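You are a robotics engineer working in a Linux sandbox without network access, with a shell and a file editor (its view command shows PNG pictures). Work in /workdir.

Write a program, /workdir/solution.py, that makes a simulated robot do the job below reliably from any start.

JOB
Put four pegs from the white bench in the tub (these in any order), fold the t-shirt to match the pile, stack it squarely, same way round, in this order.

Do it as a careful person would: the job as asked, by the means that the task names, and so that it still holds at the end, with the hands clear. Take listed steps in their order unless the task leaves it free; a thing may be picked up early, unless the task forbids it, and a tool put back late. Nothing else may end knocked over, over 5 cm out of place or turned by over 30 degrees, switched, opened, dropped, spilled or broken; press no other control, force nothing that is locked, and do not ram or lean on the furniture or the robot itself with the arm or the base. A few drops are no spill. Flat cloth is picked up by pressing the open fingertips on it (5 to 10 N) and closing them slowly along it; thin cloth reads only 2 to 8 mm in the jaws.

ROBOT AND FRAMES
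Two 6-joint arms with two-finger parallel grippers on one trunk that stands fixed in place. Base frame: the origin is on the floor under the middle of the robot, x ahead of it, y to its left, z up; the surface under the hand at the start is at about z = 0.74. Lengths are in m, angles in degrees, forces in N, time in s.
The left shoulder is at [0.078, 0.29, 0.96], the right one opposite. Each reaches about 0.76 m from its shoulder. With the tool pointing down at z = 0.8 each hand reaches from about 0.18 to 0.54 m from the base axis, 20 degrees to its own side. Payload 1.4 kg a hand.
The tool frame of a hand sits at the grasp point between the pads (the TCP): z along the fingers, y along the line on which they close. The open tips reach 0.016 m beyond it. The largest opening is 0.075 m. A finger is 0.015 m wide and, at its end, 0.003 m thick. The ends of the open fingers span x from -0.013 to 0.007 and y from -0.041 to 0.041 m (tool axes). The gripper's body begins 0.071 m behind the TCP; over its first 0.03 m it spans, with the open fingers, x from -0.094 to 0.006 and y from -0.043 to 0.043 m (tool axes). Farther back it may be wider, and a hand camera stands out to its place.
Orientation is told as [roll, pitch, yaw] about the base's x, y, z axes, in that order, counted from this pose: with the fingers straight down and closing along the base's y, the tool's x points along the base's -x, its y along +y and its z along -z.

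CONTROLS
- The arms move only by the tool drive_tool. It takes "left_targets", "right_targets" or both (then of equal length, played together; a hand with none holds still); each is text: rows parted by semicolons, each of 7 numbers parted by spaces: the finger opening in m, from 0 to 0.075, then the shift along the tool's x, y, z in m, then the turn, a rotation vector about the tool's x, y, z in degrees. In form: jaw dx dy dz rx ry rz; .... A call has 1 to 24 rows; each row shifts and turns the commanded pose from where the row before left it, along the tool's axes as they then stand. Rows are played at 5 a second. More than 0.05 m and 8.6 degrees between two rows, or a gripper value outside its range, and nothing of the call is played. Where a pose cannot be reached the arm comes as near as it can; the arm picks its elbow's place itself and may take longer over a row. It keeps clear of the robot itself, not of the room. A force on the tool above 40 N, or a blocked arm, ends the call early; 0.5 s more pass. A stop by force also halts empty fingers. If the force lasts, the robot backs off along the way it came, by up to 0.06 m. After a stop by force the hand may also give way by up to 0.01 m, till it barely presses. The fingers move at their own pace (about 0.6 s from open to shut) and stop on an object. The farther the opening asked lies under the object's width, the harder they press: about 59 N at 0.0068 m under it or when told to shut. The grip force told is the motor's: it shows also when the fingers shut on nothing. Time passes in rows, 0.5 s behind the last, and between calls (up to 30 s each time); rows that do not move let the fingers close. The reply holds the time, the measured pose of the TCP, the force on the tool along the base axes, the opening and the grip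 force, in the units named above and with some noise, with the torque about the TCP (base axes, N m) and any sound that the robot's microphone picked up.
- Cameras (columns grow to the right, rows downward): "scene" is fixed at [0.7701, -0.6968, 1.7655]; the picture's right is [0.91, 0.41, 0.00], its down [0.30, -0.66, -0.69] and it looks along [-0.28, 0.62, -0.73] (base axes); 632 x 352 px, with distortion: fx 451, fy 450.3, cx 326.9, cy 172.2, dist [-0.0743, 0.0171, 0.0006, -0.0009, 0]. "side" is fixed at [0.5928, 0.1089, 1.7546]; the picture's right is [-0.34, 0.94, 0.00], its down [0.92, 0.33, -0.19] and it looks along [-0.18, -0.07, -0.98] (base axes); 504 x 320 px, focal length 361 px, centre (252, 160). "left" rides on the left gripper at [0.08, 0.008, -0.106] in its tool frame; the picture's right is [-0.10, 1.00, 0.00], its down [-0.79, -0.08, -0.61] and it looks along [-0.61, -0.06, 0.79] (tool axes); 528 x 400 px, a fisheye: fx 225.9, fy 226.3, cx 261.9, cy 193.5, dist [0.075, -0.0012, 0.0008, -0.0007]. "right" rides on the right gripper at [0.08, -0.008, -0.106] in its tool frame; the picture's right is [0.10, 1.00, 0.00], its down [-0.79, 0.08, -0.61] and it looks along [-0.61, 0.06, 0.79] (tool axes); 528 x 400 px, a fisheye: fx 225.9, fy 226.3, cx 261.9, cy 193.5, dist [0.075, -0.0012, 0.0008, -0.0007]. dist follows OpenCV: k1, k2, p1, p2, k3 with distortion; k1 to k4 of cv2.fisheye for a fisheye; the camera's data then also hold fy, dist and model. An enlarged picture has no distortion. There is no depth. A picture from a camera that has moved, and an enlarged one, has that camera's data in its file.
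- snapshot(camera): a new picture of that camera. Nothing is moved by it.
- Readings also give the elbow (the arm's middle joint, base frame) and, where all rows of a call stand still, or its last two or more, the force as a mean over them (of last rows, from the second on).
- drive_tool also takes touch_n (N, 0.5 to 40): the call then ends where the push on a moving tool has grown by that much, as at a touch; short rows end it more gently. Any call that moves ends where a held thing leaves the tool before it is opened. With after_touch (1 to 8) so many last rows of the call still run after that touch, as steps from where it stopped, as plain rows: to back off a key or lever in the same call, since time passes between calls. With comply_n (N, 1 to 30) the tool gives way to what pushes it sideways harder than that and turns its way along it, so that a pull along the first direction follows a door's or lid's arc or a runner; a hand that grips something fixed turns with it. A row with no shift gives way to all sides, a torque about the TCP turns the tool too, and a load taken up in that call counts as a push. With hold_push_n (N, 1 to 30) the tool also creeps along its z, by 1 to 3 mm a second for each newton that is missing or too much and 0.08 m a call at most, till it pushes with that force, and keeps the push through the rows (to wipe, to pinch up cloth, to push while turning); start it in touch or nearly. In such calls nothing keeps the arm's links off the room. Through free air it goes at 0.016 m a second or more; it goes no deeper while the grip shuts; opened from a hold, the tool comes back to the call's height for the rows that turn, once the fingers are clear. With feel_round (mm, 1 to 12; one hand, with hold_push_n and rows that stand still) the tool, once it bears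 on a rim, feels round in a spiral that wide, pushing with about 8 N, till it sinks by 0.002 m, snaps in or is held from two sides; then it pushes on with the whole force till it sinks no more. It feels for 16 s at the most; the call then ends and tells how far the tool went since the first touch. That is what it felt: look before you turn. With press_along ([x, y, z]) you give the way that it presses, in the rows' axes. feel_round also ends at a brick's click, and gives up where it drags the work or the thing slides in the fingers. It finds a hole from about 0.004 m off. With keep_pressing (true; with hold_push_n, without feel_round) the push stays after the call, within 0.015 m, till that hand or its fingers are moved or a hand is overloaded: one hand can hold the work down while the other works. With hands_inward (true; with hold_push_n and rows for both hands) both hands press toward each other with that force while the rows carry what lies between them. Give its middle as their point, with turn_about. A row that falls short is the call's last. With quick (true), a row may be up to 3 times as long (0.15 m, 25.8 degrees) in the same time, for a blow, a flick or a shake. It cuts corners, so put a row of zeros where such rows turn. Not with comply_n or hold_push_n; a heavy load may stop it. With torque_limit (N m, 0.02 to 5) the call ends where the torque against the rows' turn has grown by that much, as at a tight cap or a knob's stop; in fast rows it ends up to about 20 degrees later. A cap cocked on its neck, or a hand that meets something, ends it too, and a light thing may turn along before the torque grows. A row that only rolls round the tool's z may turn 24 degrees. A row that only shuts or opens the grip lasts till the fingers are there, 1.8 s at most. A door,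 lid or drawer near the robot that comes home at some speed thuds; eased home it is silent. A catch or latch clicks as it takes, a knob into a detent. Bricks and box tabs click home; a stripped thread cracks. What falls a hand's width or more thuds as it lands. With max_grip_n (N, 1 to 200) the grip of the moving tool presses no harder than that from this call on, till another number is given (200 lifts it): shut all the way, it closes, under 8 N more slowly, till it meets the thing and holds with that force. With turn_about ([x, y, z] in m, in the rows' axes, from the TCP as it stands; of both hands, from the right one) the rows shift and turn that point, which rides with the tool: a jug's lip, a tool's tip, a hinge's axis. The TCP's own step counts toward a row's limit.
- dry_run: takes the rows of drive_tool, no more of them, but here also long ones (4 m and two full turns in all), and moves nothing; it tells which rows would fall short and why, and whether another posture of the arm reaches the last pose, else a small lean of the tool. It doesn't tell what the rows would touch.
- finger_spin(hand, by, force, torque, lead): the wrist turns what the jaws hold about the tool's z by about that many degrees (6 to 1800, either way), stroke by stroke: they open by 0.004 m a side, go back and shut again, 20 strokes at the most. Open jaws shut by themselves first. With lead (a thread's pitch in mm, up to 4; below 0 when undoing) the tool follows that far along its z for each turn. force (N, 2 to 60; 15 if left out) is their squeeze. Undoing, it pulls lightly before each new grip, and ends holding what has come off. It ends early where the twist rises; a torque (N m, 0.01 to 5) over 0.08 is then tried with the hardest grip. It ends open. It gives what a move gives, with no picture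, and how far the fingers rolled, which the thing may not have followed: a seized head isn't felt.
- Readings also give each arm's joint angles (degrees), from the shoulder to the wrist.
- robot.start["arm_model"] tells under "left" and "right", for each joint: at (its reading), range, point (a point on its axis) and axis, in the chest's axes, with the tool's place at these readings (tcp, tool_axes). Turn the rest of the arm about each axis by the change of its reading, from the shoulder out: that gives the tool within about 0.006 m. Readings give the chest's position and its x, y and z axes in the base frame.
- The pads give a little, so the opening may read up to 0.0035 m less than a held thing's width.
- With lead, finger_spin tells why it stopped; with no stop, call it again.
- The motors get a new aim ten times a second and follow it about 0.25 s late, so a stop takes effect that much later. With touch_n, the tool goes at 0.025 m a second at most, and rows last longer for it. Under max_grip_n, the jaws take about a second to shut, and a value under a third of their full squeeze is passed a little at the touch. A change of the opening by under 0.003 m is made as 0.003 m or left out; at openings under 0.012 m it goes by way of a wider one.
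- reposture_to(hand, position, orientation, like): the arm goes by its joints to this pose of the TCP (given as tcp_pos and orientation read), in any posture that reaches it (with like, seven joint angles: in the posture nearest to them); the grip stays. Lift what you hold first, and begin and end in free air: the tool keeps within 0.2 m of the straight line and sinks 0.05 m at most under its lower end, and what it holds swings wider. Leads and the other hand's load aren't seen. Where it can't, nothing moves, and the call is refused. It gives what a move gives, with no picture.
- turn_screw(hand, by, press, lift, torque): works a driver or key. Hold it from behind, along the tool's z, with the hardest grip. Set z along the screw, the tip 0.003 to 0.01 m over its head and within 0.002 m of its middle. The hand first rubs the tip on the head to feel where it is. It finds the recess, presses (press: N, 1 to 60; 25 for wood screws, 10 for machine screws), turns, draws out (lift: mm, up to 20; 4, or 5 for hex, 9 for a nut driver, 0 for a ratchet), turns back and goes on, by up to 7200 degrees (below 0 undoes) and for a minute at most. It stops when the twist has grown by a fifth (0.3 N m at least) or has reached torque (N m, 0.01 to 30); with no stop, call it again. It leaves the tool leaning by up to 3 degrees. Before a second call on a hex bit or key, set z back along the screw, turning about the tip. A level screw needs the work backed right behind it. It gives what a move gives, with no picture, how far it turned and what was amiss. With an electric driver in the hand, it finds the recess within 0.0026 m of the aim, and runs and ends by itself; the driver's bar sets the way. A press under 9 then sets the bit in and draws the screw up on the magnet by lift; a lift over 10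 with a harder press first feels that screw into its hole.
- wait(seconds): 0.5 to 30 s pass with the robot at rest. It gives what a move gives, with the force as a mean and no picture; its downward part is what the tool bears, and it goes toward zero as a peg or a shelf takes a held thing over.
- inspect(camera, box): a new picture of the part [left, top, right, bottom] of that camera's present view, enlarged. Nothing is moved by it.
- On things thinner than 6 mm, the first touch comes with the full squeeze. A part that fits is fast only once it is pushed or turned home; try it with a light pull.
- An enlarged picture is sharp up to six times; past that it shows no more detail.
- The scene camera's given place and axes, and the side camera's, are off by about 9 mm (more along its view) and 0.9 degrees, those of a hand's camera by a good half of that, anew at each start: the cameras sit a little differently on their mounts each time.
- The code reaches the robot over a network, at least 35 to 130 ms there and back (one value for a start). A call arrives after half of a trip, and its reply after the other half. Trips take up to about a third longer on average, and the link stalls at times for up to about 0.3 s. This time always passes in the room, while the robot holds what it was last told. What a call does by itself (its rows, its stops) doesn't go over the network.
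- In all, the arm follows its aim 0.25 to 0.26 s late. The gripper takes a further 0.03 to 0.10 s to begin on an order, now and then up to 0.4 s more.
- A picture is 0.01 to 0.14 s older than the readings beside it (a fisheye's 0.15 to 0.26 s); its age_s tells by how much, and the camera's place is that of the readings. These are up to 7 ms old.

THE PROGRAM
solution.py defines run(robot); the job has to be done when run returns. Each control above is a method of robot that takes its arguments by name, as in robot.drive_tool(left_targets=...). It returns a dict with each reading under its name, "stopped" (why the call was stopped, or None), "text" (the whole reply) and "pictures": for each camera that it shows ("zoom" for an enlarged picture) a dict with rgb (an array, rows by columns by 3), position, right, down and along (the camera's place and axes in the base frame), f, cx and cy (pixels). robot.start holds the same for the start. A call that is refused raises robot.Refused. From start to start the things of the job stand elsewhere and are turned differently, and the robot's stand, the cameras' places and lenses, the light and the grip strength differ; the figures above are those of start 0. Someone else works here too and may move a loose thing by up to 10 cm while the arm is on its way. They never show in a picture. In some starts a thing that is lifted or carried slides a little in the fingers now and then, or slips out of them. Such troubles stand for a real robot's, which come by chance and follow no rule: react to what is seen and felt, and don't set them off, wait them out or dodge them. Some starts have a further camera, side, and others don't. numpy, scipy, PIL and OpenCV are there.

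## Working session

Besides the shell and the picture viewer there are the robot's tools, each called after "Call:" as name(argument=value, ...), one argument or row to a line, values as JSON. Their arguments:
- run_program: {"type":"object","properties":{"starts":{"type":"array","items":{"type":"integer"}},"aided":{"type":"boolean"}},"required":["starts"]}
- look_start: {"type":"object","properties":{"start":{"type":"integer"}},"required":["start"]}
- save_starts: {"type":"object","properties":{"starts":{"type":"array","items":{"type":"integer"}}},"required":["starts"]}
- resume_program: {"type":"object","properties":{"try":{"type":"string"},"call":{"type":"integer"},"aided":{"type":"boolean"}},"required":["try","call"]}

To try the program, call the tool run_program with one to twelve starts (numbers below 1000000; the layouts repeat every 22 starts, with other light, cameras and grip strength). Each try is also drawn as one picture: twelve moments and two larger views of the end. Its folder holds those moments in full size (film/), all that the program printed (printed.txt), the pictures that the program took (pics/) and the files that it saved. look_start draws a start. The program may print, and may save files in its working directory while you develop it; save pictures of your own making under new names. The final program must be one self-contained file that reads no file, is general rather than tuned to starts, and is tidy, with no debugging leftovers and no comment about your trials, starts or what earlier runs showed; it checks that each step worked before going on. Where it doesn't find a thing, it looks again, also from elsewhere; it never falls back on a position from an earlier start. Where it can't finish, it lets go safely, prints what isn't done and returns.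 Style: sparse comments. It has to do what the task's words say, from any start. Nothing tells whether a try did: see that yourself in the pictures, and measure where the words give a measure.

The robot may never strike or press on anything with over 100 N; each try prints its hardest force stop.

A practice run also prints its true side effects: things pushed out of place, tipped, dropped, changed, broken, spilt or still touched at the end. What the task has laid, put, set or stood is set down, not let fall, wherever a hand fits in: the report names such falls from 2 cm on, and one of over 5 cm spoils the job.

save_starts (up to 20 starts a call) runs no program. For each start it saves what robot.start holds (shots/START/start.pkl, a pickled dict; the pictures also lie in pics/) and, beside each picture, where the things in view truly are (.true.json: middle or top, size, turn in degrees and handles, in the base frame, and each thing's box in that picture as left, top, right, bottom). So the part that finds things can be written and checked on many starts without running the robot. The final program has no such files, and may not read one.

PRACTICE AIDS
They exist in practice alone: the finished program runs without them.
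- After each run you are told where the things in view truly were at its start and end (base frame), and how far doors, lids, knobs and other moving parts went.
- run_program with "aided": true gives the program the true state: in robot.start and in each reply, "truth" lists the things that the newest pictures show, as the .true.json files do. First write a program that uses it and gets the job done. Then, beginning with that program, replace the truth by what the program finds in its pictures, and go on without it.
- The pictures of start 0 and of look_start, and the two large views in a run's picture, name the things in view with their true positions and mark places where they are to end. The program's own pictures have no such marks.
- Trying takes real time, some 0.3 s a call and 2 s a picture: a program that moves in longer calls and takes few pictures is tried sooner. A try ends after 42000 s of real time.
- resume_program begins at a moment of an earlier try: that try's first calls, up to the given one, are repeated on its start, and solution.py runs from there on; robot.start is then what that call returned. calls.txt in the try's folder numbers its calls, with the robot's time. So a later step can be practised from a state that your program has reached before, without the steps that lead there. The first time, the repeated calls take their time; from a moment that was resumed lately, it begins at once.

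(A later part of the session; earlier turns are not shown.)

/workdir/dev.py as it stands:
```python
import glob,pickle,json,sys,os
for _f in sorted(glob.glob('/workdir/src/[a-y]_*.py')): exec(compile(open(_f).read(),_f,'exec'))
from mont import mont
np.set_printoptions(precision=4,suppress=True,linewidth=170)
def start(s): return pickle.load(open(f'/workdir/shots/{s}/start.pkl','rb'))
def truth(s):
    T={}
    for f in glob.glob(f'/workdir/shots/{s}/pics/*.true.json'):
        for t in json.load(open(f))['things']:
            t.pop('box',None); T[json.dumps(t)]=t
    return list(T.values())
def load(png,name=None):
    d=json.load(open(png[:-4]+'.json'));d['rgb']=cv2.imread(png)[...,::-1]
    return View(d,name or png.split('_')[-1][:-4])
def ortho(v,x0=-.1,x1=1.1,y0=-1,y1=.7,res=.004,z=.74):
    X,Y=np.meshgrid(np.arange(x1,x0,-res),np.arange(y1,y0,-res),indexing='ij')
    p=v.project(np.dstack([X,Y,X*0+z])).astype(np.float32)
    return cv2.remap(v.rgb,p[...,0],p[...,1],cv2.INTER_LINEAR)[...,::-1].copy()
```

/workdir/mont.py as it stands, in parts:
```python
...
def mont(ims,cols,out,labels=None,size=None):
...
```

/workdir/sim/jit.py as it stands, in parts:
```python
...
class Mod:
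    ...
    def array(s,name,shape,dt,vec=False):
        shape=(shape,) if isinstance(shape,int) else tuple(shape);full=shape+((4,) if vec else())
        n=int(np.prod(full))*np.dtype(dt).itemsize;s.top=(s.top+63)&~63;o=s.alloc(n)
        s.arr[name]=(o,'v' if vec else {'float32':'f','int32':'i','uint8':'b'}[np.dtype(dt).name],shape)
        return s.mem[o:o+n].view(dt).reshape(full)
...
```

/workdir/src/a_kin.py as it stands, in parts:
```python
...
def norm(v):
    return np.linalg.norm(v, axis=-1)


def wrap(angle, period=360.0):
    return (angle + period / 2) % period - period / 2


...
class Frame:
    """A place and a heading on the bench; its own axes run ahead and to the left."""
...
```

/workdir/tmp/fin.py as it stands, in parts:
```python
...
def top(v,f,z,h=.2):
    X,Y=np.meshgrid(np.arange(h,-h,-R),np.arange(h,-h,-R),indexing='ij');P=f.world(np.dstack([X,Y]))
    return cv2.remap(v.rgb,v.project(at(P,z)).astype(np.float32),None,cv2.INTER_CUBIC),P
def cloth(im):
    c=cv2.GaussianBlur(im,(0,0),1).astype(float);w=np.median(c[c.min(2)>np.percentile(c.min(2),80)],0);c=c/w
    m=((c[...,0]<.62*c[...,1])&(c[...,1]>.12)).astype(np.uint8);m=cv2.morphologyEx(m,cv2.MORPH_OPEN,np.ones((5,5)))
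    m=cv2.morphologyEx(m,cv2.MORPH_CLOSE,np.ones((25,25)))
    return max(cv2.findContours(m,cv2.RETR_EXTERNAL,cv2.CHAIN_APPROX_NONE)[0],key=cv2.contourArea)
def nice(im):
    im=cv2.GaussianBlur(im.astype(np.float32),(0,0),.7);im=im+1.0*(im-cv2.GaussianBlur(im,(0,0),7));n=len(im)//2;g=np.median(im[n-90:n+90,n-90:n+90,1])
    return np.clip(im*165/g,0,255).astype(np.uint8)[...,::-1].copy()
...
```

```bash
cd /workdir; cat src/j_stack.py
```

```text
# ---------------------------------------------------------------- stacking

TOWING = (0.1, 0.008, 0.008)
# The lengths of the handles of the tow's Bezier curve, as shares of its chord.
TOW_HANDLES = ((0.35, 0.225), (0.25, 0.2), (0.15, 0.175), (0.05, 0.15))
TOW_INSETS = (0.035, 0.042, 0.049, 0.056)
# How far the cloth yields before the packet follows: in a long tow, and in a short tug.
TOW_SLACK = 0.014
TUG_SLACK = 0.004
# How far behind the gripped spot the point lies about which a dragged packet turns.
DRAWBAR = 0.16
PACKET_HALF = np.array([0.121, 0.107])
PACKET_HEIGHT = 0.015
REFOLD_UNTIL = 1250
AROUND = way(np.arange(0, 360, 10))


def trailed(packet, grip, pull):
    """Where a packet gets to when the gripped spot is drawn straight on by so much."""
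    askew = np.tan(np.radians(packet.yaw + heading(grip) - heading(pull)) / 2) * np.exp(-norm(pull) / DRAWBAR)
    yaw = heading(pull) + 2 * np.degrees(np.arctan(askew)) - heading(grip)
    return Frame(Frame(packet.world(grip) + pull, yaw).world(-grip), yaw)


def towpath(packet, pile, grip, handles):
    """Places for the gripped spot, and how far the packet has turned at each; it follows like a trailer."""
    # After a slight bend the packet lags behind the path's heading, which therefore has to turn a little farther.
    overturn = np.interp(wrap(pile.yaw - packet.yaw), [-125, -60], [-0.5, -6.5])
    headings = way(np.array([packet.yaw, pile.yaw + overturn]) + heading(grip))
    first, last = np.array([packet.world(grip), pile.world(grip + TOW_SLACK * unit(grip))]) - DRAWBAR * headings
    lead, trail = norm(last - first) * np.array(handles)[:, None] * headings
    knots, share = [first, first + lead, last - trail, last], np.linspace(0, 1, 200)[:, None]
    axle = sum(weight * share ** k * (1 - share) ** (3 - k) * knots[k] for k, weight in enumerate((1, 3, 3, 1)))
    ahead = unit(np.gradient(axle, axis=0, edge_order=2))
    track = axle + DRAWBAR * ahead
    done = np.r_[0, np.cumsum(norm(np.diff(track, axis=0)))]
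    marks = np.searchsorted(done, np.linspace(0, done[-1] - 1e-6, 15))
    return track[marks], wrap(heading(ahead[marks]) - heading(ahead[0]))


def tow_heights(track, pile):
    """The corner is held high where the fold climbs the pile, lest it shove it, and is then laid down gradually."""
    to_go = np.r_[np.cumsum(norm(np.diff(track, axis=0))[::-1])[::-1], 0]
    return np.minimum(np.interp(distance_to(track, pile, PILE_HALF), [0.06, 0.19], [PILE_TOP + 0.085, BENCH + 0.018]),
                      PILE_TOP + np.interp(to_go, [0, 0.005, 0.05, 0.22], [0.015, 0.028, 0.028, 0.085]))


def misalignment(packet, pile):
    """How far the packet's corners are from where they would be if it lay squarely on the pile."""
    return abs(pile.local(packet.world(corners_of(PILE_HALF))) - corners_of(PILE_HALF)).max()


def extents(points):
    return (points @ AROUND.T).max(0)


def nudged(frame, shift, spin, misfit):
    """Shifts and turns a frame, by about so much, to make a misfit small."""
    def moved(x):
        return Frame(frame.world(x[:2] * shift), frame.yaw + x[2] * spin)

    return moved(optimize.least_squares(lambda x: np.r_[x, misfit(moved(x))], np.zeros(3)).x)


def roughness(sight, frame, z):
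    """How sharply creased the cloth looks between the print, at this frame, and the collar."""
    pixels = sight.project(at(frame.world(Grid((0.06, -0.07), (0.116, 0.06), 0.002).xy), z)).astype(np.float32)
    shade = cv2.GaussianBlur(cv2.remap(sight.colour[1].copy(), pixels, None, cv2.INTER_LINEAR), (0, 0), 1.2)
    return np.percentile(np.hypot(*np.gradient(np.log(shade + 0.01)))[3:-3, 3:-3], 90)


class Stack:
    """Tows the packet by a corner of its fold up onto the pile; it never hangs, so it stays folded."""

    def __init__(self, shirt):
        self.shirt, self.bench, self.body = shirt, shirt.bench, shirt.body
        self.packet = self.half = self.emblem = self.corners = self.bare_pile = None
        self.misses = self.pulls = self.lifts = self.refolds = 0
        self.neat = self.square = self.done = False

    def work(self):
        """Looks at the packet and draws it on, until it lies squarely on the pile."""
        may_refold = self.body.now["time_s"] < REFOLD_UNTIL
        if not self.pulls:
            self.size_up()
            if self.emblem and (self.neat and self.misses < 4 or not may_refold):
                return self.pull(self.tows())
            return self.start_over()
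        overhang, smooth = self.locate()
        off = max(misalignment(self.packet, self.bench.pile), overhang + 0.002)
        self.square = smooth and off < 0.029
        if smooth and self.pulls + self.misses < 6 and off > min(0.019 + 0.003 * (self.pulls + self.misses), 0.029):
            if ways := [*self.tows(), *self.tugs()]:
                return self.pull(ways)
        self.done = self.square or not may_refold or self.lifts > 4
        return None if self.done else self.take_off()

    def start_over(self):
        log("start over")  #DEV
        self.shirt.stage, self.bench.pile_covered, self.neat = "loose", False, False
        self.misses, self.pulls, self.refolds = 0, 0, self.refolds + 1

    def from_above(self, xy, rim, top):
        """The right hand's view from above a place, the cloth whose rim is that high, and the prints on its top."""
        sight, grid = self.bench.look_down("right", at(xy, top)), Grid(xy - 0.3, xy + 0.3, 0.002)
        self.bench.sights.append(sight)  #DEV
        blobs = grid.blobs(morph(footprint([sight], "garment", grid, [rim]) > 0.5, cv2.MORPH_OPEN, 2), 0.015)
        if not blobs:
            raise Failure("there is no cloth where it was seen before")
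        cloth = min(blobs, key=lambda blob: norm(grid.xy[blob].mean(0) - xy))
        prints = [Frame(sight.ground(sight.project(at(mark.frame.origin, MARK_HEIGHT["print"])), top),
                        mark.frame.yaw - 90)
                  for mark in sight.marks(["print"])]
        hull = filled(cloth, convex=True)
        for mark in prints:
            cloth |= hull & grid.within(mark, (0.07, 0.11))
        return sight, Shape(grid, hull), grid.outline(filled(morph(cloth, cv2.MORPH_CLOSE, 10))).points, prints

    def size_up(self):
        """Measures the pile and the packet, and whether the packet is neat, face up and of the pile's size."""
        bench = self.bench
        _, shape, outline, _ = self.from_above(bench.pile.origin, PILE_TOP - 0.011, PILE_TOP)
        box = squared(shape, bench.pile.yaw)
        log("pile", bench.pile.origin, bench.pile.yaw, box.frame.origin, box.frame.yaw, box.half)  #DEV
        if abs(box.half - PILE_HALF).max() < 0.015 and box.excess < 0.015:
            bench.pile, self.bare_pile = box.frame, (box.frame, box.frame.local(outline))
        else:
            self.bare_pile = bench.pile, corners_of(PILE_HALF - 0.008)
        guess = squared(Shape(bench.grid, bench.shirt), 90).frame
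        _, shape, _, prints = self.from_above(guess.origin, BENCH + 0.008, BENCH + PACKET_HEIGHT)
        box = squared(shape, guess.yaw)
        due = Frame(box.frame.world([PRINT_PLACE, 0]), box.frame.yaw)
        mark = next((mark for mark in prints if beyond(mark.origin, due, 0.06) < 0), None)
        log("packet", box.frame.origin, box.frame.yaw, box.half, box.excess, box.fill, [(box.frame.local(m.origin), wrap(m.yaw - box.frame.yaw, 180)) for m in prints])  #DEV
        draw(box.frame.world(corners_of(box.half)), "packet", self.bench)  #DEV
        self.emblem, self.neat = None, False
        if mark:
            # A collar that lies turned back opens out on the way, and the packet is then longer by this much.
            extra = max(box.frame.local(mark.origin)[0] - PRINT_PLACE + PILE_HALF[0] - box.half[0], 0)
            self.packet, self.half = Frame(box.frame.world([extra / 2, 0]), box.frame.yaw), box.half + [extra / 2, 0]
            self.emblem = Frame(self.packet.local(mark.origin), np.clip(wrap(mark.yaw - box.frame.yaw, 180), -5, 2))
            fold = box.frame.world(corners_of(box.half)[[2, 1]])
            self.corners = self.packet.local([shape.corner_near(corner) for corner in fold])
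            flaws = [*abs(self.half - PACKET_HALF) / 0.01, box.excess / 0.016,
                     (1 - box.fill) / 0.08, abs(self.emblem.origin[1]) / 0.03]
            self.neat = max(flaws) < 1 + 0.08 * self.refolds
            log("flaws", self.half, np.array(flaws), roughness(bench.sights[-1], Frame(mark.origin, box.frame.yaw), BENCH + PACKET_HEIGHT))  #DEV

    def locate(self):
        """Finds the packet by its print; tells how far cloth overhangs the pile, and whether the top is smooth."""
        bench = self.bench
        share = np.interp(norm(self.packet.origin - bench.pile.origin), [0.1, 0.22], [1, 0])
        floor = BENCH + share * (PILE_TOP - BENCH)
        middle = (bench.pile if share == 1 else self.packet).origin
        sight, _, outline, prints = self.from_above(middle, floor, floor + PACKET_HEIGHT)
        if not prints:
            draw(self.packet.world(corners_of(PILE_HALF)), "lies", self.bench)  #DEV
            return np.inf, False
        mark = min(prints, key=lambda mark: norm(self.packet.local(mark.origin) - self.emblem.origin))
        mark = Frame(mark.origin, self.packet.yaw + wrap(mark.yaw - self.emblem.yaw - self.packet.yaw, 180))
        self.packet = Frame(mark.world(-self.emblem.origin), mark.yaw)
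        if share == 1:
            self.overlay(extents(outline))
        log("lies", len(prints), bench.pile.local(self.packet.origin), wrap(self.packet.yaw - bench.pile.yaw), wrap(mark.yaw - bench.pile.yaw), "off", misalignment(self.packet, bench.pile), bench.pile.local(outline).min(0), bench.pile.local(outline).max(0), "pile moved", self.bare_pile[0].local(bench.pile.origin), wrap(bench.pile.yaw - self.bare_pile[0].yaw), "rough", roughness(sight, mark, floor + PACKET_HEIGHT))  #DEV
        draw(self.packet.world(corners_of(self.half)), "lies", self.bench)  #DEV
        return beyond(outline, bench.pile, PILE_HALF).max(), roughness(sight, mark, floor + PACKET_HEIGHT) < 0.072

    def overlay(self, seen):
        """Shifts the pile until it lies within the cloth seen, and the packet until the two together make that up."""
        pile, rim = self.bare_pile
        self.bench.pile = nudged(pile, 0.006, 1.8,
                                 lambda frame: np.maximum(extents(frame.world(rim)) - seen - 0.002, 0) / 0.002)
        under, core = extents(self.bench.pile.world(rim)), corners_of(self.half - 0.02)
        self.packet = nudged(self.packet, 0.003, 2,
                             lambda frame: (np.maximum(under, extents(frame.world(core)) + 0.02) - seen) / 0.012)

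    def grip(self, corner, least):
        """A spot inside a corner of the fold, and how far inside, where the finger will not bear on the pile's edge."""
        for inset in TOW_INSETS[min(least + self.misses, 3):]:
            spot = corner - inset * unit(np.sign(corner))
            if abs(beyond(self.packet.world(spot), self.bench.pile, PILE_HALF)) > 0.026:
                break
        return spot, inset

    def floor(self, place):
        return BENCH if distance_to(place, self.bench.pile, PILE_HALF) > 0.005 else PILE_TOP + 0.003

    def tows(self):
        """Ways to bring the packet onto the pile from afar; the later ones need less reach."""
        pile, packet, (grip, inset) = self.bench.pile, self.packet, self.grip(self.corners[0], 0)
        if norm(packet.origin - pile.origin) < 0.11:
            return []
        return [(grip, inset, *towpath(packet, pile, grip, handles)) for handles in TOW_HANDLES]

    def tugs(self):
        """Straight pulls outward at either corner of the fold that square the packet up, the better one first."""
        pile, packet, options = self.bench.pile, self.packet, []
        for grip, inset in (self.grip(corner, 1) for corner in self.corners):
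            fan = way(packet.yaw + heading(grip) + np.arange(-60, 61, 15))
            pulls = fan * np.geomspace(0.004, 0.12, 24)[:, None, None]
            pull = min(pulls.reshape(-1, 2), key=lambda pull: misalignment(trailed(packet, grip, pull), pile))
            end, start = trailed(packet, grip, pull), packet.world(grip)
            if misalignment(end, pile) < misalignment(packet, pile) - 0.005 and beyond(start, pile, PILE_HALF) < -0.016:
                track = np.linspace(start, start + pull + TUG_SLACK * unit(pull), 3)
                turns = np.linspace(0, wrap(end.yaw - packet.yaw), 3)
                options.append((misalignment(end, pile), grip, inset, track, turns))
        log("tugs", [(o[0], o[1], o[2], self.packet.local(o[3][-1]) - o[1]) for o in options])  #DEV
        return [option[1:] for option in sorted(options, key=lambda option: option[0])]

    def pull(self, ways):
        """Draws the packet along the first of these ways that the right hand can follow."""
        pile = self.bench.pile
        self.misses += 1
        for grip, inset, track, turns in ways:
            pinch = Pinch(track[0], self.packet.yaw + heading(np.sign(grip)))
            course = leaving(at(track, tow_heights(track, pile))[:, None], 0.015 * way(pinch.outward + turns[-1]))
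            hold = Hold(self.body, [pinch], course, ["right"], np.r_[turns, turns[-1], turns[-1]], LEVEL, TOWING,
                        self.floor(track[0]), inset)
            log("tow", hold.plan and hold.plan.cost, grip, pile.local(track[[0, -1]]).tolist(), turns[-1], hold.plan and wrap(yaw_of(hold.plan.poses["right"][-3]) - hold.twist[0]))  #DEV
            if hold.plan:
                draw(self.packet.world(corners_of(PILE_HALF))); draw(np.array(course)[:, 0], "tow", self.bench)  #DEV
                hold.pinch(TWO_LAYERS)
                self.misses, self.pulls, self.square, self.bench.pile_covered = 0, self.pulls + 1, False, True
                arrived = hold.lift().take(hold.plan, 0, -3, speed=0.18 if len(track) > 3 else 0.06).attempt()
                reached = np.argmin(norm(track - hold.tips()[0, :2]))
                yaw = self.packet.yaw + turns[reached]
                self.packet = Frame(Frame(track[reached], yaw).world(-grip), yaw)
                if not arrived:
                    raise Failure("the pull at the folded shirt was cut short")
                return hold.release(Move(self.body), hold.plan)
        raise Failure("the right hand cannot draw the shirt squarely onto the pile")

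    def take_off(self):
        """Lifts a shirt that does not lie right off the pile, to be folded again."""
        grip = self.packet.world(self.corners[1] * (0.6 - 0.22 * (self.lifts % 3)))
        self.lifts += 1
        course = leaving([at([grip], BENCH + 0.3), at([(0.45, -0.05)], BENCH + 0.25), at([(0.42, 0.1)], BENCH + 0.03)])
        hold = easiest(Hold(self.body, [Pinch(grip, self.body.arm["right"].bearing(grip) + spin)], course, ["right"],
                            floor=self.floor(grip), inset=0.042) for spin in (70, 90, 110))
        draw([grip], "take off", self.bench)  #DEV
        hold.pinch()
        self.start_over()
        hold.release(hold.lift().take(hold.plan, 0, -3, speed=0.25), hold.plan)
```

```bash
cd /workdir; export OPENBLAS_NUM_THREADS=1; cat > tmp/fin2.py <<'EOF'
exec(open('/workdir/tmp/fin.py').read().split('for d in DIRS')[0])
rows=[];L=[]
def own(v,f,z,yaw0):
    im,P=top(v,f,z,.26);c=cloth(im)[:,0];pts=P[c[:,1],c[:,0]]
    (cx,cy),(w,h),ang=cv2.minAreaRect(np.float32(pts*1000));return Frame((cx/1000,cy/1000),yaw0+wrap(ang-yaw0,90))
for d in DIRS:
    F=sorted(glob.glob(d+'/pics/*_right.json'));J=[json.load(open(f)) for f in F];park=np.array(J[-1]['position'])
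    o=[(f,j) for f,j in zip(F,J) if np.linalg.norm(j['position']-park)>.03 and j['position'][2]>1.14 and int(f.split('/')[-1][:3])>100]
    k=max(i for i,(f,j) in enumerate(o) if j['position'][1]>-.2)
    V_=[load(f[:-4]+'png') for f,j in o[k-1:]]
    f=own(V_[0],Frame(V_[0].pos[:2]+[.06,0],0),.775,0);ia,_=top(V_[0],f,.775);ca=cloth(ia)
    g=own(V_[1],Frame(V_[1].pos[:2]+[.03,.04],0),.75,90);ip,_=top(V_[1],g,.752);cp=cloth(ip);e=np.r_[cp[:,0].min(0),cp[:,0].max(0)]
    print(d[-3:],'packet',g.origin,round(g.yaw),e[2:]-e[:2],'pile',f.origin,round(f.yaw))
    row=[nice(ip)]
    for v in V_[2:4]:
        ib=nice(top(v,f,.792)[0]);cv2.polylines(ib,[cv2.convexHull(ca)],True,(255,0,0));row.append(ib)
    for r in row: cv2.line(r,(200,0),(200,400),(0,0,255))
    row+=[row[0]*0]*(3-len(row))
    rows+=[cv2.resize(r[40:-40,50:-50],None,fx=.75,fy=.75,interpolation=cv2.INTER_AREA) for r in row];L+=[d[-3:],'tow','tug']
mont(rows,6,'/workdir/v/a.png',L)
EOF
(echo "DIRS=['runs/042_start%d'%s for s in range(412,424) if s!=421]"; cat tmp/fin2.py) | python3 -
```

```text
412 packet [0.4048 0.1132] 94 [220 253] pile [ 0.4183 -0.5341] 10
413 packet [0.4182 0.1248] 93 [230 260] pile [ 0.4758 -0.5874] 11
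414 packet [0.4022 0.1011] 93 [220 225] pile [ 0.4129 -0.4781] 15
415 packet [0.3781 0.1078] 94 [224 226] pile [ 0.5019 -0.5109] 6
416 packet [0.4064 0.0933] 92 [223 234] pile [ 0.5229 -0.4705] 18
417 packet [0.3799 0.1343] 95 [201 234] pile [ 0.4612 -0.4119] 20
418 packet [0.388 0.081] 90 [201 208] pile [ 0.4584 -0.5787] -19
419 packet [0.4056 0.0957] 93 [216 235] pile [ 0.4815 -0.5112] 11
420 packet [0.4127 0.0838] 86 [211 217] pile [ 0.5269 -0.47  ] 18
422 packet [0.4098 0.0632] 93 [204 238] pile [ 0.5127 -0.5396] 2
423 packet [0.4015 0.0605] 89 [206 224] pile [ 0.3961 -0.5918] 16
```

View /workdir/v/a.png

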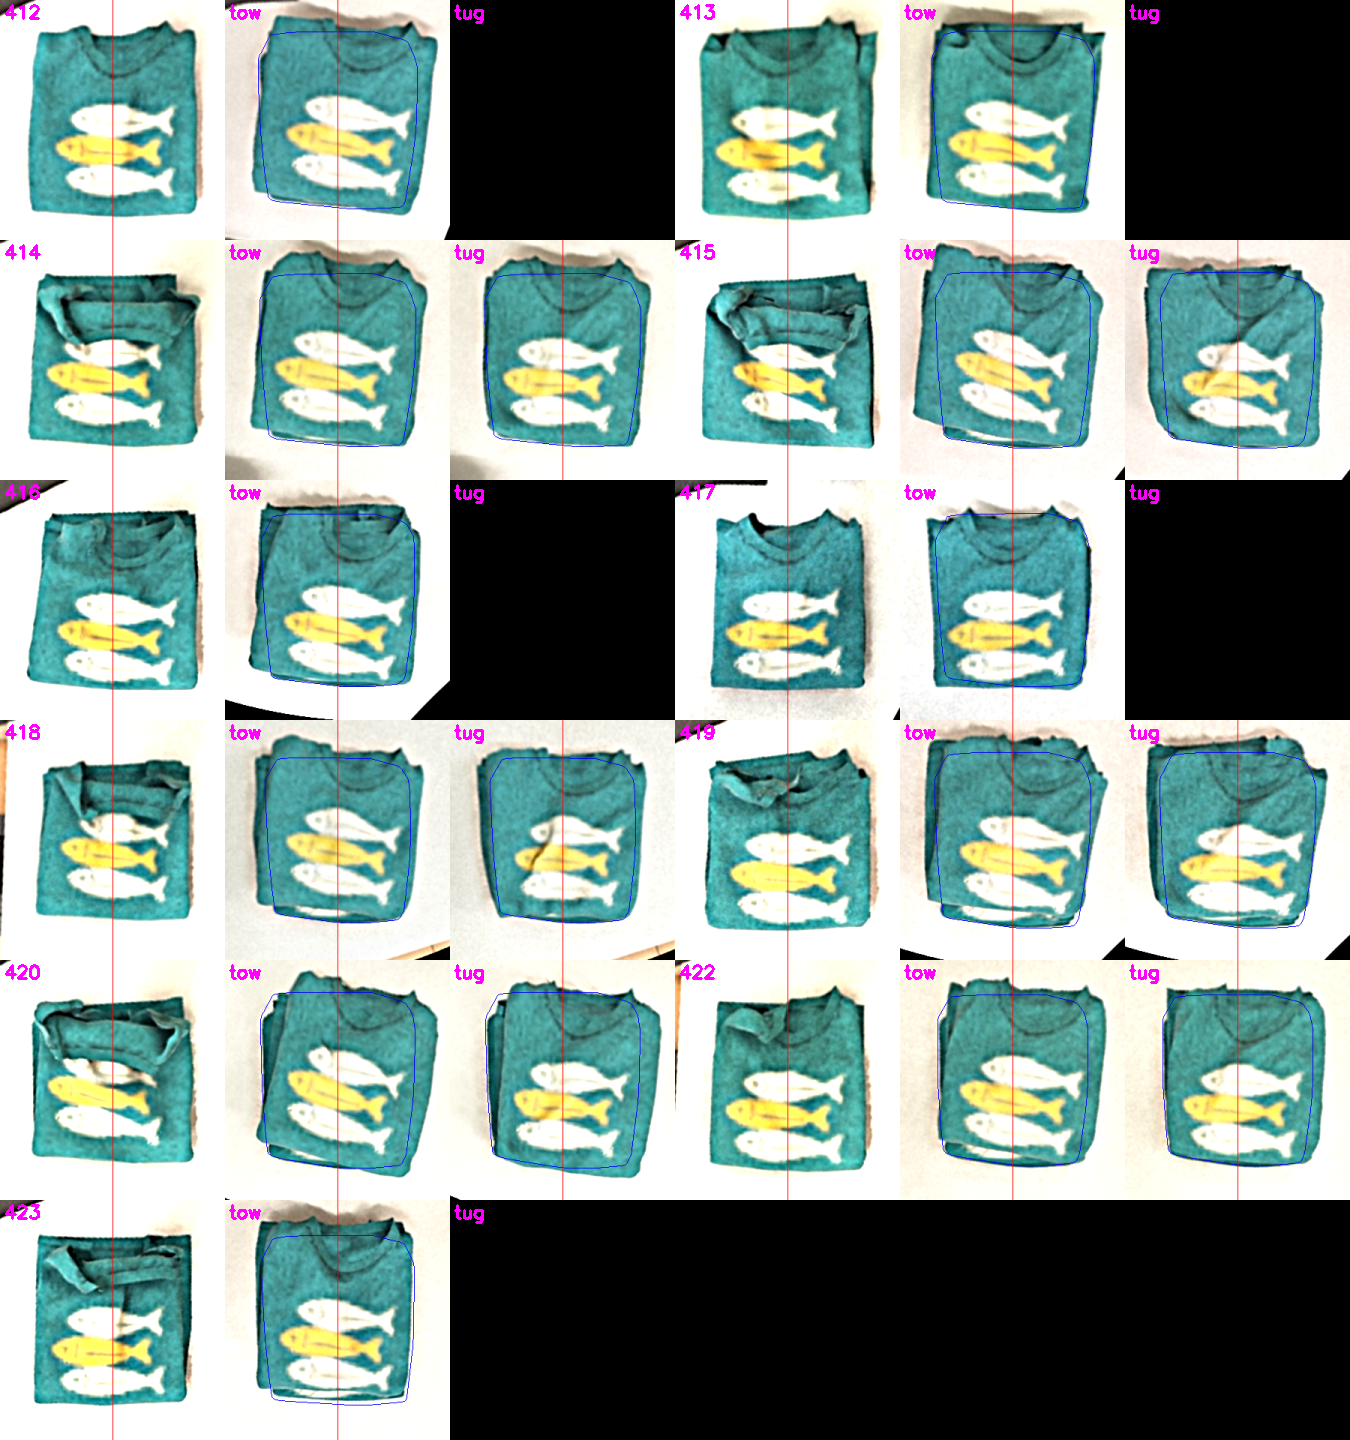

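```bash
cd /workdir; for s in $(seq 400 411); do echo "== $s"; grep -E " (pile|packet|lies|tow|tugs|flaws|start over) " runs/040_start$s/log.txt | cut -c1-260 | tail -9; done
```

```text
== 400
[246 368s 2320] pile [ 0.519 -0.524] 1.6199 [ 0.531 -0.525] 1.6199 [0.118 0.103]
[248 372s 2324] packet [0.402 0.08 ] 91.0 [0.111 0.108] 0.0037 0.9736 [[array([-0.012,  0.012]), -4.5762]]
[248 372s 2324] flaws [0.128 0.108] [0.722 0.064 0.231 0.33  0.404] 0.1193
[248 372s 2324] tow 0.7435 [-0.099 -0.083] [[-0.0301, 0.5261], [-0.1102, -0.0919]] -93.1641 -93.7552
[258 396s 2722] lies 1 [ 0.004 -0.006] -2.8462 -2.5008 off 0.0116 [-0.127 -0.115] [0.137 0.112] pile moved [-0.    -0.001] -0.0694 rough 0.0397
== 401
[231 371s 2813] pile [ 0.404 -0.604] 16.0524 [ 0.407 -0.603] 19.0524 [0.117 0.104]
[233 375s 2817] packet [0.406 0.079] 93.0 [0.116 0.109] 0.0042 0.9704 [[array([-0.018,  0.003]), -5.0963]]
[233 375s 2817] flaws [0.128 0.109] [0.685 0.248 0.264 0.37  0.098] 0.1252
[233 375s 2817] tow 0.3096 [-0.099 -0.076] [[0.2714, 0.5407], [-0.1096, -0.085]] -79.1573 -79.5943
[243 395s 3096] lies 1 [-0.008  0.004] 1.6197 1.5407 off 0.0113 [-0.136 -0.109] [0.125 0.118] pile moved [0. 0.] 0.0 rough 0.053
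== 402
[196 320s 2737] pile [ 0.443 -0.454] 14.4496 [ 0.44  -0.455] 12.4496 [0.116 0.103]
[198 323s 2741] packet [0.409 0.086] 91.0 [0.122 0.108] 0.0044 0.9631 [[array([-0.036,  0.004]), -2.8717]]
[198 323s 2741] flaws [0.122 0.108] [0.087 0.108 0.276 0.462 0.122] 0.0407
[198 323s 2741] tow 0.2545 [-0.093 -0.082] [[0.1478, 0.4271], [-0.1039, -0.0913]] -83.3348 -83.2364
[207 341s 3005] lies 1 [ 0.002 -0.009] -3.2841 -3.6923 off 0.0159 [-0.124 -0.122] [0.126 0.109] pile moved [ 0.001 -0.   ] -0.086 rough 0.0387
== 403
[218 332s 2420] pile [ 0.375 -0.563] -11.0124 [ 0.384 -0.576] -17.0124 [0.115 0.103]
[220 336s 2424] packet [0.405 0.079] 92.0 [0.114 0.109] 0.0044 0.9662 [[array([-0.046,  0.016]), -6.6538]]
[220 336s 2424] flaws [0.114 0.109] [0.722 0.187 0.274 0.422 0.53 ] 0.0612
[220 336s 2424] tow 0.2808 [-0.084 -0.08 ] [[-0.0682, 0.5794], [-0.0941, -0.0901]] -110.9824 -111.0044
[230 356s 2703] lies 1 [0.002 0.006] -3.92 -5.804 off 0.0143 [-0.113 -0.107] [0.136 0.13 ] pile moved [ 0.003 -0.   ] -0.0746 rough 0.0442
[230 356s 2703] tugs [[0.0014, array([-0.079, -0.076]), 0.042, array([ 0.004, -0.017])], [0.0079, array([-0.066,  0.065]), 0.056, array([-0.016, -0.004])]]
[230 356s 2703] tow 0.003 [-0.079 -0.076] [[-0.0824, -0.064], [-0.0795, -0.0808]] 3.9646 3.969
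[239 372s 2902] lies 1 [0.    0.002] -2.1272 -4.8656 off 0.0069 [-0.113 -0.11 ] [0.135 0.125] pile moved [0.005 0.002] 0.3129 rough 0.0487
== 404
[256 419s 3525] pile [ 0.369 -0.622] -28.7474 [ 0.365 -0.636] -33.7474 [0.115 0.104]
[258 423s 3529] packet [0.432 0.069] 89.0 [0.118 0.108] 0.0056 0.9795 [[array([-0.045,  0.018]), -1.2661]]
[258 423s 3529] flaws [0.118 0.108] [0.281 0.078 0.348 0.257 0.589] 0.0455
[258 423s 3529] tow 0.4038 [-0.09  -0.077] [[-0.2227, 0.5897], [-0.1006, -0.0858]] -123.4486 -123.462
[268 444s 3814] lies 1 [0.009 0.001] -0.1436 -2.2414 off 0.0094 [-0.117 -0.107] [0.134 0.122] pile moved [0.003 0.001] -0.1318 rough 0.0453
== 405
[213 330s 3166] pile [ 0.491 -0.599] 13.7805 [ 0.491 -0.605] 12.7805 [0.115 0.102]
[215 334s 3170] packet [0.402 0.072] 93.0 [0.107 0.103] 0.0026 0.9783 [[array([-0.027,  0.001]), 4.1928]]
[215 334s 3170] flaws [0.119 0.103] [0.168 0.406 0.16  0.271 0.038] 0.1044
[215 334s 3170] tow 0.6566 [-0.087 -0.074] [[0.123, 0.5933], [-0.098, -0.0832]] -84.8497 -86.3577
[225 353s 3404] lies 1 [ 0.018 -0.014] -9.5436 -10.0796 off 0.0373 [-0.118 -0.125] [0.147 0.107] pile moved [-0.001 -0.003] -0.1405 rough 0.0384
[225 353s 3404] tugs [[0.0323, array([-0.082, -0.069]), 0.042, array([ 0.005, -0.031])], [0.007, array([-0.086,  0.071]), 0.042, array([-0.036, -0.004])]]
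[225 353s 3404] tow 0.0009 [-0.086  0.071] [[-0.0551, 0.0695], [-0.0907, 0.0719]] 7.4699 7.4622
[234 374s 3694] lies 1 [ 0.006 -0.01 ] -0.7784 0.1785 off 0.0112 [-0.119 -0.116] [0.127 0.106] pile moved [-0.    -0.002] -0.188 rough 0.0375
== 406
[462 800s 6997] pile [ 0.483 -0.551] 30.6222 [ 0.479 -0.552] 30.6222 [0.115 0.103]
[464 804s 7000] packet [0.411 0.072] 87.0 [0.112 0.115] 0.0071 0.9634 [[array([-0.023,  0.014]), -8.0638]]
[464 804s 7000] flaws [0.123 0.115] [0.231 0.782 0.446 0.457 0.473] 0.1254
[464 804s 7000] tow 0.405 [-0.089 -0.083] [[0.2847, 0.4617], [-0.0995, -0.0921]] -62.8761 -64.0328
[473 822s 7145] lies 1 [ 0.01  -0.009] -10.951 -11.9477 off 0.0333 [-0.117 -0.127] [0.148 0.131] pile moved [ 0. -0.] -0.0378 rough 0.0456
[473 822s 7145] tugs [[0.01, array([-0.072,  0.081]), 0.056, array([-0.031, -0.006])]]
[473 822s 7145] tow 0.0013 [-0.072  0.081] [[-0.0454, 0.0839], [-0.0767, 0.0834]] 8.1017 8.0848
[482 838s 7274] lies 1 [ 0.005 -0.007] -4.0203 -3.9989 off 0.0157 [-0.119 -0.124] [0.134 0.119] pile moved [ 0.002 -0.001] -0.1008 rough 0.0467
== 407
[237 394s 3572] pile [ 0.471 -0.608] -0.1352 [ 0.481 -0.617] -1.1352 [0.119 0.103]
[239 397s 3576] packet [0.406 0.067] 92.0 [0.11  0.106] 0.0029 0.9817 [[array([-0.02 ,  0.006]), -1.1881]]
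[239 397s 3576] flaws [0.124 0.106] [0.313 0.108 0.179 0.228 0.195] 0.1485
[239 397s 3576] tow 0.689 [-0.092 -0.08 ] [[-0.0038, 0.6086], [-0.103, -0.0891]] -96.5722 -97.5281
[249 418s 3820] lies 1 [ 0.019 -0.015] -10.0003 -10.2381 off 0.0395 [-0.121 -0.131] [0.153 0.113] pile moved [-0.001 -0.003] -0.3377 rough 0.0431
[249 418s 3820] tugs [[0.033, array([-0.087, -0.075]), 0.042, array([ 0.007, -0.035])], [0.0069, array([-0.085,  0.075]), 0.042, array([-0.036, -0.002])]]
[249 418s 3820] tow 0.0015 [-0.085  0.075] [[-0.0517, 0.0739], [-0.0872, 0.0778]] 7.4699 7.4473
[258 435s 3976] lies 1 [ 0.009 -0.011] -2.5458 -1.5922 off 0.016 [-0.121 -0.125] [0.138 0.106] pile moved [-0.    -0.001] -0.0736 rough 0.0413
== 408
[221 359s 3350] pile [ 0.507 -0.428] -24.4152 [ 0.516 -0.432] -26.4152 [0.116 0.102]
[223 364s 3354] packet [0.417 0.122] 92.0 [0.116 0.106] 0.0028 0.9755 [[array([-0.045,  0.007]), -1.7236]]
[223 364s 3354] flaws [0.116 0.106] [0.458 0.104 0.175 0.306 0.244] 0.0398
[223 364s 3354] tow 0.8591 [-0.077 -0.08 ] [[-0.2271, 0.4225], [-0.0867, -0.0905]] -119.5171 -119.2847
[233 383s 3602] lies 1 [ 0.002 -0.004] -2.5111 -2.5222 off 0.0093 [-0.12  -0.111] [0.124 0.109] pile moved [0. 0.] 0.0 rough 0.0362
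== 409
[293 477s 4031] pile [ 0.44  -0.525] -23.4469 [ 0.451 -0.535] -23.4469 [0.117 0.103]
[295 480s 4034] packet [0.406 0.08 ] 93.0 [0.119 0.11 ] 0.0065 0.9685 [[array([-0.039,  0.016]), -5.3147]]
[295 480s 4034] flaws [0.119 0.11 ] [0.169 0.272 0.404 0.393 0.529] 0.0491
[295 480s 4034] tow 0.4494 [-0.088 -0.081] [[-0.1743, 0.5037], [-0.0988, -0.0908]] -117.7303 -117.7628
[305 500s 4244] lies 1 [ 0.    -0.004] 0.2309 -0.5459 off 0.0049 [-0.119 -0.117] [0.129 0.115] pile moved [0. 0.] 0.0 rough 0.044
== 410
[204 326s 2665] pile [ 0.476 -0.642] -17.0398 [ 0.476 -0.657] -17.0398 [0.117 0.104]
[206 330s 2669] packet [0.403 0.069] 92.0 [0.111 0.112] 0.0028 0.9749 [[array([-0.023, -0.001]), -5.9947]]
[206 330s 2669] flaws [0.123 0.112] [0.192 0.462 0.176 0.313 0.027] 0.1121
[206 330s 2669] tow 0.8674 [-0.093 -0.085] [[-0.1757, 0.6236], [-0.1032, -0.0943]] -111.0075 -112.0514
[216 351s 2966] lies 1 [ 0.004 -0.003] 1.4594 1.0093 off 0.0067 [-0.117 -0.119] [0.135 0.123] pile moved [ 0.003 -0.   ] 0.1103 rough 0.0453
== 411
[202 321s 2450] pile [ 0.58  -0.491] -13.4343 [ 0.576 -0.507] -15.4343 [0.117 0.103]
[204 325s 2454] packet [0.401 0.073] 96.0 [0.114 0.105] 0.0035 0.9744 [[array([-0.039,  0.004]), -3.7045]]
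[204 325s 2454] flaws [0.116 0.105] [0.475 0.204 0.216 0.32  0.15 ] 0.0917
[204 325s 2454] tow 1.1683 [-0.089 -0.069] [[-0.2273, 0.4573], [-0.1005, -0.0775]] -113.1817 -114.2541
[214 344s 2736] lies 1 [ 0.015 -0.014] -9.6579 -11.7798 off 0.0352 [-0.118 -0.118] [0.145 0.107] pile moved [-0.    -0.005] -0.4475 rough 0.0434
[214 344s 2736] tugs [[0.0082, array([-0.078,  0.067]), 0.042, array([-0.034, -0.012])]]
[214 344s 2736] tow 0.1124 [-0.078  0.067] [[-0.0505, 0.0656], [-0.0857, 0.0598]] 9.3196 8.8337
[223 359s 2933] lies 1 [ 0.003 -0.01 ] -0.2505 -0.5196 off 0.0109 [-0.118 -0.114] [0.134 0.109] pile moved [-0.002 -0.006] -0.1759 rough 0.0404
```

```bash
cd /workdir; cat src/h_hold.py; cat mkres.py; cat exp/e11.py; cat build.sh; cat exp/devlib.py
```

```text
# ---------------------------------------------------------------- holding cloth

ARM_LENGTH = 0.732
PINCH_SWEEP = 0.018
PINCH_DEPTH = 0.002
PINCH_PRESS = 5.0
ONE_LAYER = 0.001
TWO_LAYERS = 0.002


class Miss(Failure):
    """A step failed before it had changed anything."""


def swivel(places):
    """How far the line between two hands is turned from straight across."""
    return wrap(heading(places[0] - places[1]) - 90) if len(places) > 1 else 0.0


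def abreast(xy, z, span, turned=0.0):
    """Places for the two hands on either side of a point."""
    return at(np.asarray(xy) + np.outer([0.5, -0.5], span * way(90 + turned)), np.asarray(z, float))


def outstretched(body, y, z):
    """The farthest places ahead at which the two hands can hold cloth."""
    bases, (offset, height) = np.array([body.arm[h].base for h in HANDS]), body.arm["left"].shoulder
    radius = offset + np.sqrt(ARM_LENGTH ** 2 - (z - height) ** 2)
    return at(np.c_[bases[:, 0] + np.sqrt(radius ** 2 - (y - bases[:, 1]) ** 2), y], z)


def arc(first, last, height, count=6):
    """A course over a bow of this height."""
    angles = np.linspace(0, np.pi, count + 1)[1:]
    return [first + (last - first) * (1 - np.cos(a)) / 2 + np.outer(height, UP) * np.sin(a) for a in angles]


def leaving(course, wipe=0.0):
    """Adds the way off the cloth; a level stroke first wipes the pinched edge flat."""
    step = at(wipe, 0.004) if np.any(wipe) else UP * 0.05
    return [*course, course[-1] + step, course[-1] + step + UP * 0.08]


class Hold:
    """A pinch on the cloth by one hand or both. Each step of a course has a place for each hand's fingertips."""

    def __init__(self, body, pinches, course, hands=HANDS, turns=0.0, firm=LEVEL,
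                 guide=LOOSE, floor=BENCH, inset=INSET):
        points, outward = (np.array(column, float) for column in zip(*pinches))
        jaw = inset + PINCH_SWEEP
        self.body, self.hands, self.jaw, self.twist, self.plan = body, hands, jaw, outward - 90 - swivel(points), None
        ahead = [(places, turned, guide, SUPPLE) for places, turned in zip(course, np.broadcast_to(turns, len(course)))]
        for first, flips in ((-1, (0, 180)), (0, (0,))):
            closing = way(self.twist + 90 + swivel(points))
            spots = points + closing * jaw / 2 * np.clip(1.5 * (closing * way(outward)).sum(1, keepdims=True), -1, 1)
            steps = [(at(spots, floor + 0.11), 0, LOOSE, SUPPLE), (at(spots, floor + 0.026), 0, LOOSE, STIFF),
                     (at(spots, floor - PINCH_DEPTH), 0, firm, RIGID),
                     (at(points, floor - PINCH_DEPTH), 0, LOOSE, RIGID)]
            plan = self.through(steps + ahead[first:], jaw, flips)
            if not plan:
                return
            self.twist = np.array([yaw_of(plan.poses[h][2]) for h in hands]) - swivel(points)
        self.approach, self.plan = (Plan(plan.cost, {h: plan.poses[h][part] for h in hands}) for part in np.s_[:4, 4:])

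    def through(self, steps, jaw, flips=(0,)):
        return self.body.plan({h: [Station(places[i], self.twist[i] + swivel(places) + turned, firm, tie)
                                   for places, turned, firm, tie in steps]
                                   for i, h in enumerate(self.hands)}, jaw, flips)

    def onward(self, course):
        """A plan for a further course, from where the hands are."""
        present = np.array([yaw_of(self.body.row[h]) for h in self.hands]) - swivel(self.tips())
        self.twist = present + np.clip(wrap(self.twist - present), -25, 25)
        plan = self.through([(places, 0, LOOSE, SUPPLE) for places in course], 0.03)
        if not plan:
            raise Failure("the hands cannot carry the cloth there")
        return plan

    def tips(self):
        return np.array([self.body.tip(h) for h in self.hands])

    def gripping(self, least=ONE_LAYER):
        return (np.array([self.body.width(h) for h in self.hands]) > least).all()

    def pinch(self, least=ONE_LAYER):
        """Presses the inner finger on the cloth, and sweeps the edge up against it with the outer one."""
        body, plan = self.body, self.approach
        move = Move(body).begin(plan, self.jaw).take(plan, 1, speed=0.25).take(plan, 2, speed=0.07)
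        done = move.pause(1).press(self.hands, PINCH_PRESS + body.urge, 2).take(plan, 3, speed=0.028, jaw=0).attempt()
        log("pinched", self.tips().tolist(), [body.width(h) for h in self.hands], [body.force(h)[2] for h in self.hands])  #DEV
        held("pinch")  #DEV
        if not self.gripping():
            body.urge = min(body.urge + 1.5, 4.5)
        if not (done and self.gripping(least)):
            raise Miss("the fingers did not get hold of the cloth")

    def lift(self):
        return Move(self.body).press(self.hands, 0)

    def release(self, move, plan):
        """Ends a movement by opening the fingers and leaving by the last two stations of its plan."""
        move.pause(1).grip(self.hands, 0.028, 2).pause(1)
        move.take(plan, -2, speed=0.14).take(plan, -1, speed=0.3).park().play()


def easiest(holds):
    holds = [hold for hold in holds if hold.plan]
    log("easiest", [hold.plan.cost for hold in holds])  #DEV
    if not holds:
        raise Miss("the hands cannot reach the cloth there")
    return min(holds, key=lambda hold: hold.plan.cost)
# mkres.py <run dir> "<V dict>" [main]
import sys,pickle,os,numpy as np
m,e,b,eo,ey,po,py=pickle.load(open('runs/%s/state.pkl'%sys.argv[1],'rb'))
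open('exp/res.py','w').write('STATE=%r\nV=%s\n'%(({(k[0],bool(k[1])):v.tolist() for k,v in e.items()},np.array(b).tolist(),eo.tolist(),ey,po.tolist(),py),sys.argv[2]))
os.system('./build.sh exp/devlib.py %s exp/res.py'%(sys.argv[3:] or['exp/e10.py'])[0])
def pull(self, ways):
    pile=self.bench.pile;b=self.body
    grip, inset, track, turns=ways[0]
    if 'sweep' in V or 'over' in V:
        track,turns=towpath(self.packet,Frame(pile.origin,pile.yaw+V.get('over',0)),grip,V.get('sweep',.7))
    pinch = Pinch(track[0], self.packet.yaw + heading(np.sign(grip)))
    heights = np.interp(distance_to(track[:-1], pile, PILE_HALF), V.get('ramp',[0.05, 0.12]), [PILE_TOP + V.get('h',0.028), BENCH + 0.018])
    left=np.cumsum(norm(np.diff(track,axis=0))[::-1])[::-1]
    heights=np.minimum(heights,PILE_TOP+.028+np.maximum(left-V.get('down',.05),0)*V.get('slope',.25))
    course = leaving(at(track, np.r_[heights, PILE_TOP + 0.015])[:, None], 0.015 * way(pinch.outward + turns[-1]))
    hold = Hold(self.body, [pinch], course, ["right"], np.r_[turns, turns[-1], turns[-1]], LEVEL, V.get('guide',TOWING), BENCH, inset)
    log('tow',hold.plan.cost,heights)
    draw(self.packet.world(corners_of(PILE_HALF))); draw(np.array(course)[:, 0], "tow", self.bench)
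    hold.pinch(TWO_LAYERS)
    self.misses, self.pulls, self.square, self.bench.pile_covered = 0, self.pulls + 1, False, True
    k0=0;m=hold.lift()
    for k in V.get('stops',[]):
        m.take(hold.plan,k0,k,speed=V.get('speed',.18)).pause(1).attempt();k0=k+1;m=Move(b)
        log('at',k,pile.local(b.tip('right')),b.tip('right')-course[k][0],b.force('right'));held('tow%d'%k)
    m.take(hold.plan,k0,-3,speed=V.get('speed',.18)).attempt()
    yaw = self.packet.yaw + turns[-1]
    self.packet = Frame(Frame(track[-1], yaw).world(-grip), yaw)
    hold.release(Move(self.body), hold.plan)
def run(robot):
    globals().update(V.get('G',{})); robot=Spy(robot); b=Body(robot); B=Bench(b); S=Shirt(B); K=Stack(S); _S['eyes']=B.eyes; log('variant',V)
    if 'BOT' in globals():
        X=np.load('/workdir/tmp/pk_1_.npy').astype(float);X[:,0]+=.4-(X[:,0].max()+X[:,0].min())/2;BOT.c.place(X);B.pile=Frame(BOT.pile.origin,BOT.pile.yaw);B.survey();B.find_edge()
    else:
        errors,bias,eo,ey,po,py=STATE;B.eyes.cameras=[c for c in ['side','scene','left','right'] if any(k[0]==c for k in errors)];B.eyes.errors={k:np.array(v) for k,v in errors.items()};B.edge=Frame(eo,ey);B.pile=Frame(*V['pile'])
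        for h,x in zip(HANDS,bias): b.arm[h].bias=np.array(x);b.stand(h,b.model[h].forward(PARK))
        B.sights=B.eyes.overview();B.find_things()
    try:
        K.size_up()
        if V.get('real'): K.pull(K.tows())
        else: pull(K,K.tows())
        B.survey();K.locate()
    except Exception: log('FAIL',traceback.format_exc()); b.let_go()
    log('END')
#!/bin/bash
# usage: build.sh main.py
cd /workdir; : > solution.py
for f in src/[a-y]_*.py "$@"; do cat $f >> solution.py; printf '\n\n' >> solution.py; done
python3 -m py_compile solution.py; date
import time, traceback, pickle
np.set_printoptions(precision=3,suppress=True,linewidth=200)
_T0=time.time(); _S={'t':0,'n':0,'truth':None,'lines':[]}
def _f(x):
    if isinstance(x,(float,np.floating)): return round(float(x),4)
    if isinstance(x,(list,tuple)): return [_f(y) for y in x]
    return x
def log(*a):
    with open('log.txt','a') as f: print('[%d %.0fs %.0f]'%(_S['n'],_S['t'],time.time()-_T0),*map(_f,a),file=f)
class Spy:
    def __init__(s,r):
        s.r=r; s.start=dict(r.start); s.Refused=r.Refused; _S['truth']=r.start.get('truth'); _S['robot']=s
        _S['model']=s.start.get('arm_model')
    def __getattr__(s,k):
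        def f(**kw):
            _S['n']+=1
            o=getattr(s.r,k)(**kw)
            _S['t']=o.get('time_s',_S['t'])
            if 'truth' in o and any(t['name']=='teal t-shirt' for t in o['truth']): _S['truth']=o['truth']
            for l in o['text'].split('\n'):
                if k in('drive_tool','wait','reposture_to') and not l.startswith(('left_','right_','chest','time_s')) and l and 'allow a turn' not in l and 'stops so far' not in l: log('  >',l[:400])
            return o
        return f
_REC=[]
def keep(name,now):
    if len(_REC)<20 and 'BOT' not in globals():
        _REC.append((name,{k:v for k,v in now.items() if k not in('pictures','truth')},now['pictures'][name]))
        if len(_REC)==20: pickle.dump((dict(_REC[0][1],arm_model=_S['model']),_REC),open('rec.pkl','wb'))
def shirt():
    t=[t for t in _S['truth'] or [] if t['name']=='teal t-shirt']; return t[0] if t else None
def _dump(label,sights,**more):
    V=[dict({k:v for k,v in s.__dict__.items() if k not in('masks','colour')},clear=np.packbits(s.masks['clear']>0)) for s in sights]
    _S['k']=_S.get('k',0)+1
    with open('steps%02d.pkl'%(_S['k']//6),'ab') as f: pickle.dump(dict(label=label,n=_S['n'],t=_S['t'],sights=V,lines=_S['lines'],truth=shirt(),**more),f)
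    _S['lines']=[]
def draw(points,label=None,bench=None):
    _S['lines'].append(np.array(points))
    if label:
        _dump(label,bench.sights,pile=bench.pile and(bench.pile.origin,bench.pile.yaw),outline=None if bench.shirt is None else bench.grid.outline(bench.shirt).points)
        t=shirt()
        if t: log('truth',{k:v for k,v in t.items() if k not in('name','centre','corners','box')})
def held(tag):
    if 'BOT' in globals(): log(tag,[BOT.held(h) for h in HANDS])
    if tag!='pinch': _dump(tag,[_S['eyes'].look(c) for c in (['scene'] if tag=='hang' else ['scene','right','left','side'])])
```

```bash
cd /workdir; export OPENBLAS_NUM_THREADS=1; (echo "DIRS=['runs/040_start%d'%s for s in range(400,412)]"; cat tmp/fin.py) | python3 - ; (echo "DIRS=['runs/040_start%d'%s for s in range(400,412)]"; cat tmp/fin2.py) | python3 - >/dev/null; python3 - <<'EOF'
import json,glob
for s in range(22):
    o={}
    for f in glob.glob(f'/workdir/shots/{s}/pics/*.true.json'):
        for t in json.load(open(f))['things']:
            if 'shirt' in t['name']:
                t.pop('box',None);o[json.dumps(t)]=1
    print(s,[k for k in o if 'folded' in k], list(o)[0] if s==0 else '')
EOF
```

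```text
400 [ 0.5131 -0.5312] 2 size [200 228] overhang L,far,R,near mm [10 18 11  7]
401 [ 0.3898 -0.5926] 16 size [204 228] overhang L,far,R,near mm [11  9  3 16]
402 [ 0.447  -0.4603] 15 size [204 228] overhang L,far,R,near mm [ 8 13 17  8]
403 [ 0.384  -0.5639] -18 size [204 226] overhang L,far,R,near mm [ 22  27  -1 -15]
404 [ 0.3904 -0.6274] -29 size [204 226] overhang L,far,R,near mm [13 17 -5 -2]
405 [ 0.4883 -0.5987] 14 size [198 224] overhang L,far,R,near mm [-4 12 21  2]
406 [ 0.4942 -0.5598] 33 size [207 232] overhang L,far,R,near mm [12 23 27 -2]
407 [ 0.4668 -0.6209] 1 size [207 235] overhang L,far,R,near mm [ 2 20 24  1]
0 [] {"name": "teal t-shirt", "centre": [0.564, -0.202, 0.77], "corners": [[0.681, -0.218, 0.746], [0.546, -0.102, 0.749], [0.455, -0.124, 0.755], [0.572, -0.307, 0.753]], "top_z": 0.828, "own_corners": [[0.483, -0.195, 0.742], [0.557, -0.232, 0.745], [0.566, -0.288, 0.741], [0.494, -0.123, 0.741]], "lies_open": 0.18, "neck": [0.665, -0.209, 0.749]}
1 [] 
2 [] 
3 ['{"name": "folded teal t-shirt", "centre": [0.095, -0.298, 0.771], "size": [0.215, 0.244, 0.021], "yaw": -140.0, "tilt": 0, "foot_top_z": [0.761, 0.781]}', '{"name": "folded teal t-shirt", "centre": [0.084, -0.305, 0.75], "size": [0.215, 0.244, 0.021], "yaw": -143.0, "tilt": 0, "foot_top_z": [0.738, 0.762]}'] 
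4 [] 
5 [] 
6 [] 
7 [] 
8 [] 
9 [] 
10 [] 
11 [] 
12 [] 
13 [] 
14 [] 
15 [] 
16 [] 
17 [] 
18 ['{"name": "folded teal t-shirt", "centre": [0.396, -0.473, 0.771], "size": [0.215, 0.244, 0.021], "yaw": -74.0, "tilt": 0, "foot_top_z": [0.761, 0.781]}', '{"name": "folded teal t-shirt", "centre": [0.398, -0.474, 0.75], "size": [0.215, 0.244, 0.021], "yaw": -77.0, "tilt": 0, "foot_top_z": [0.738, 0.762]}'] 
19 [] 
20 [] 
21 [] 
numpy/_core/fromnumeric.py:3860: RuntimeWarning: Mean of empty slice.
  return _methods._mean(a, axis=axis, dtype=dtype,
numpy/_core/_methods.py:136: RuntimeWarning: invalid value encountered in divide
  ret = um.true_divide(
Traceback (most recent call last):
  File "<stdin>", line 23, in <module>
  File "<stdin>", line 11, in cloth
ValueError: max() iterable argument is empty
numpy/_core/fromnumeric.py:3860: RuntimeWarning: Mean of empty slice.
  return _methods._mean(a, axis=axis, dtype=dtype,
numpy/_core/_methods.py:136: RuntimeWarning: invalid value encountered in divide
  ret = um.true_divide(
Traceback (most recent call last):
  File "<stdin>", line 12, in <module>
  File "<string>", line 10, in cloth
ValueError: max() iterable argument is empty
```

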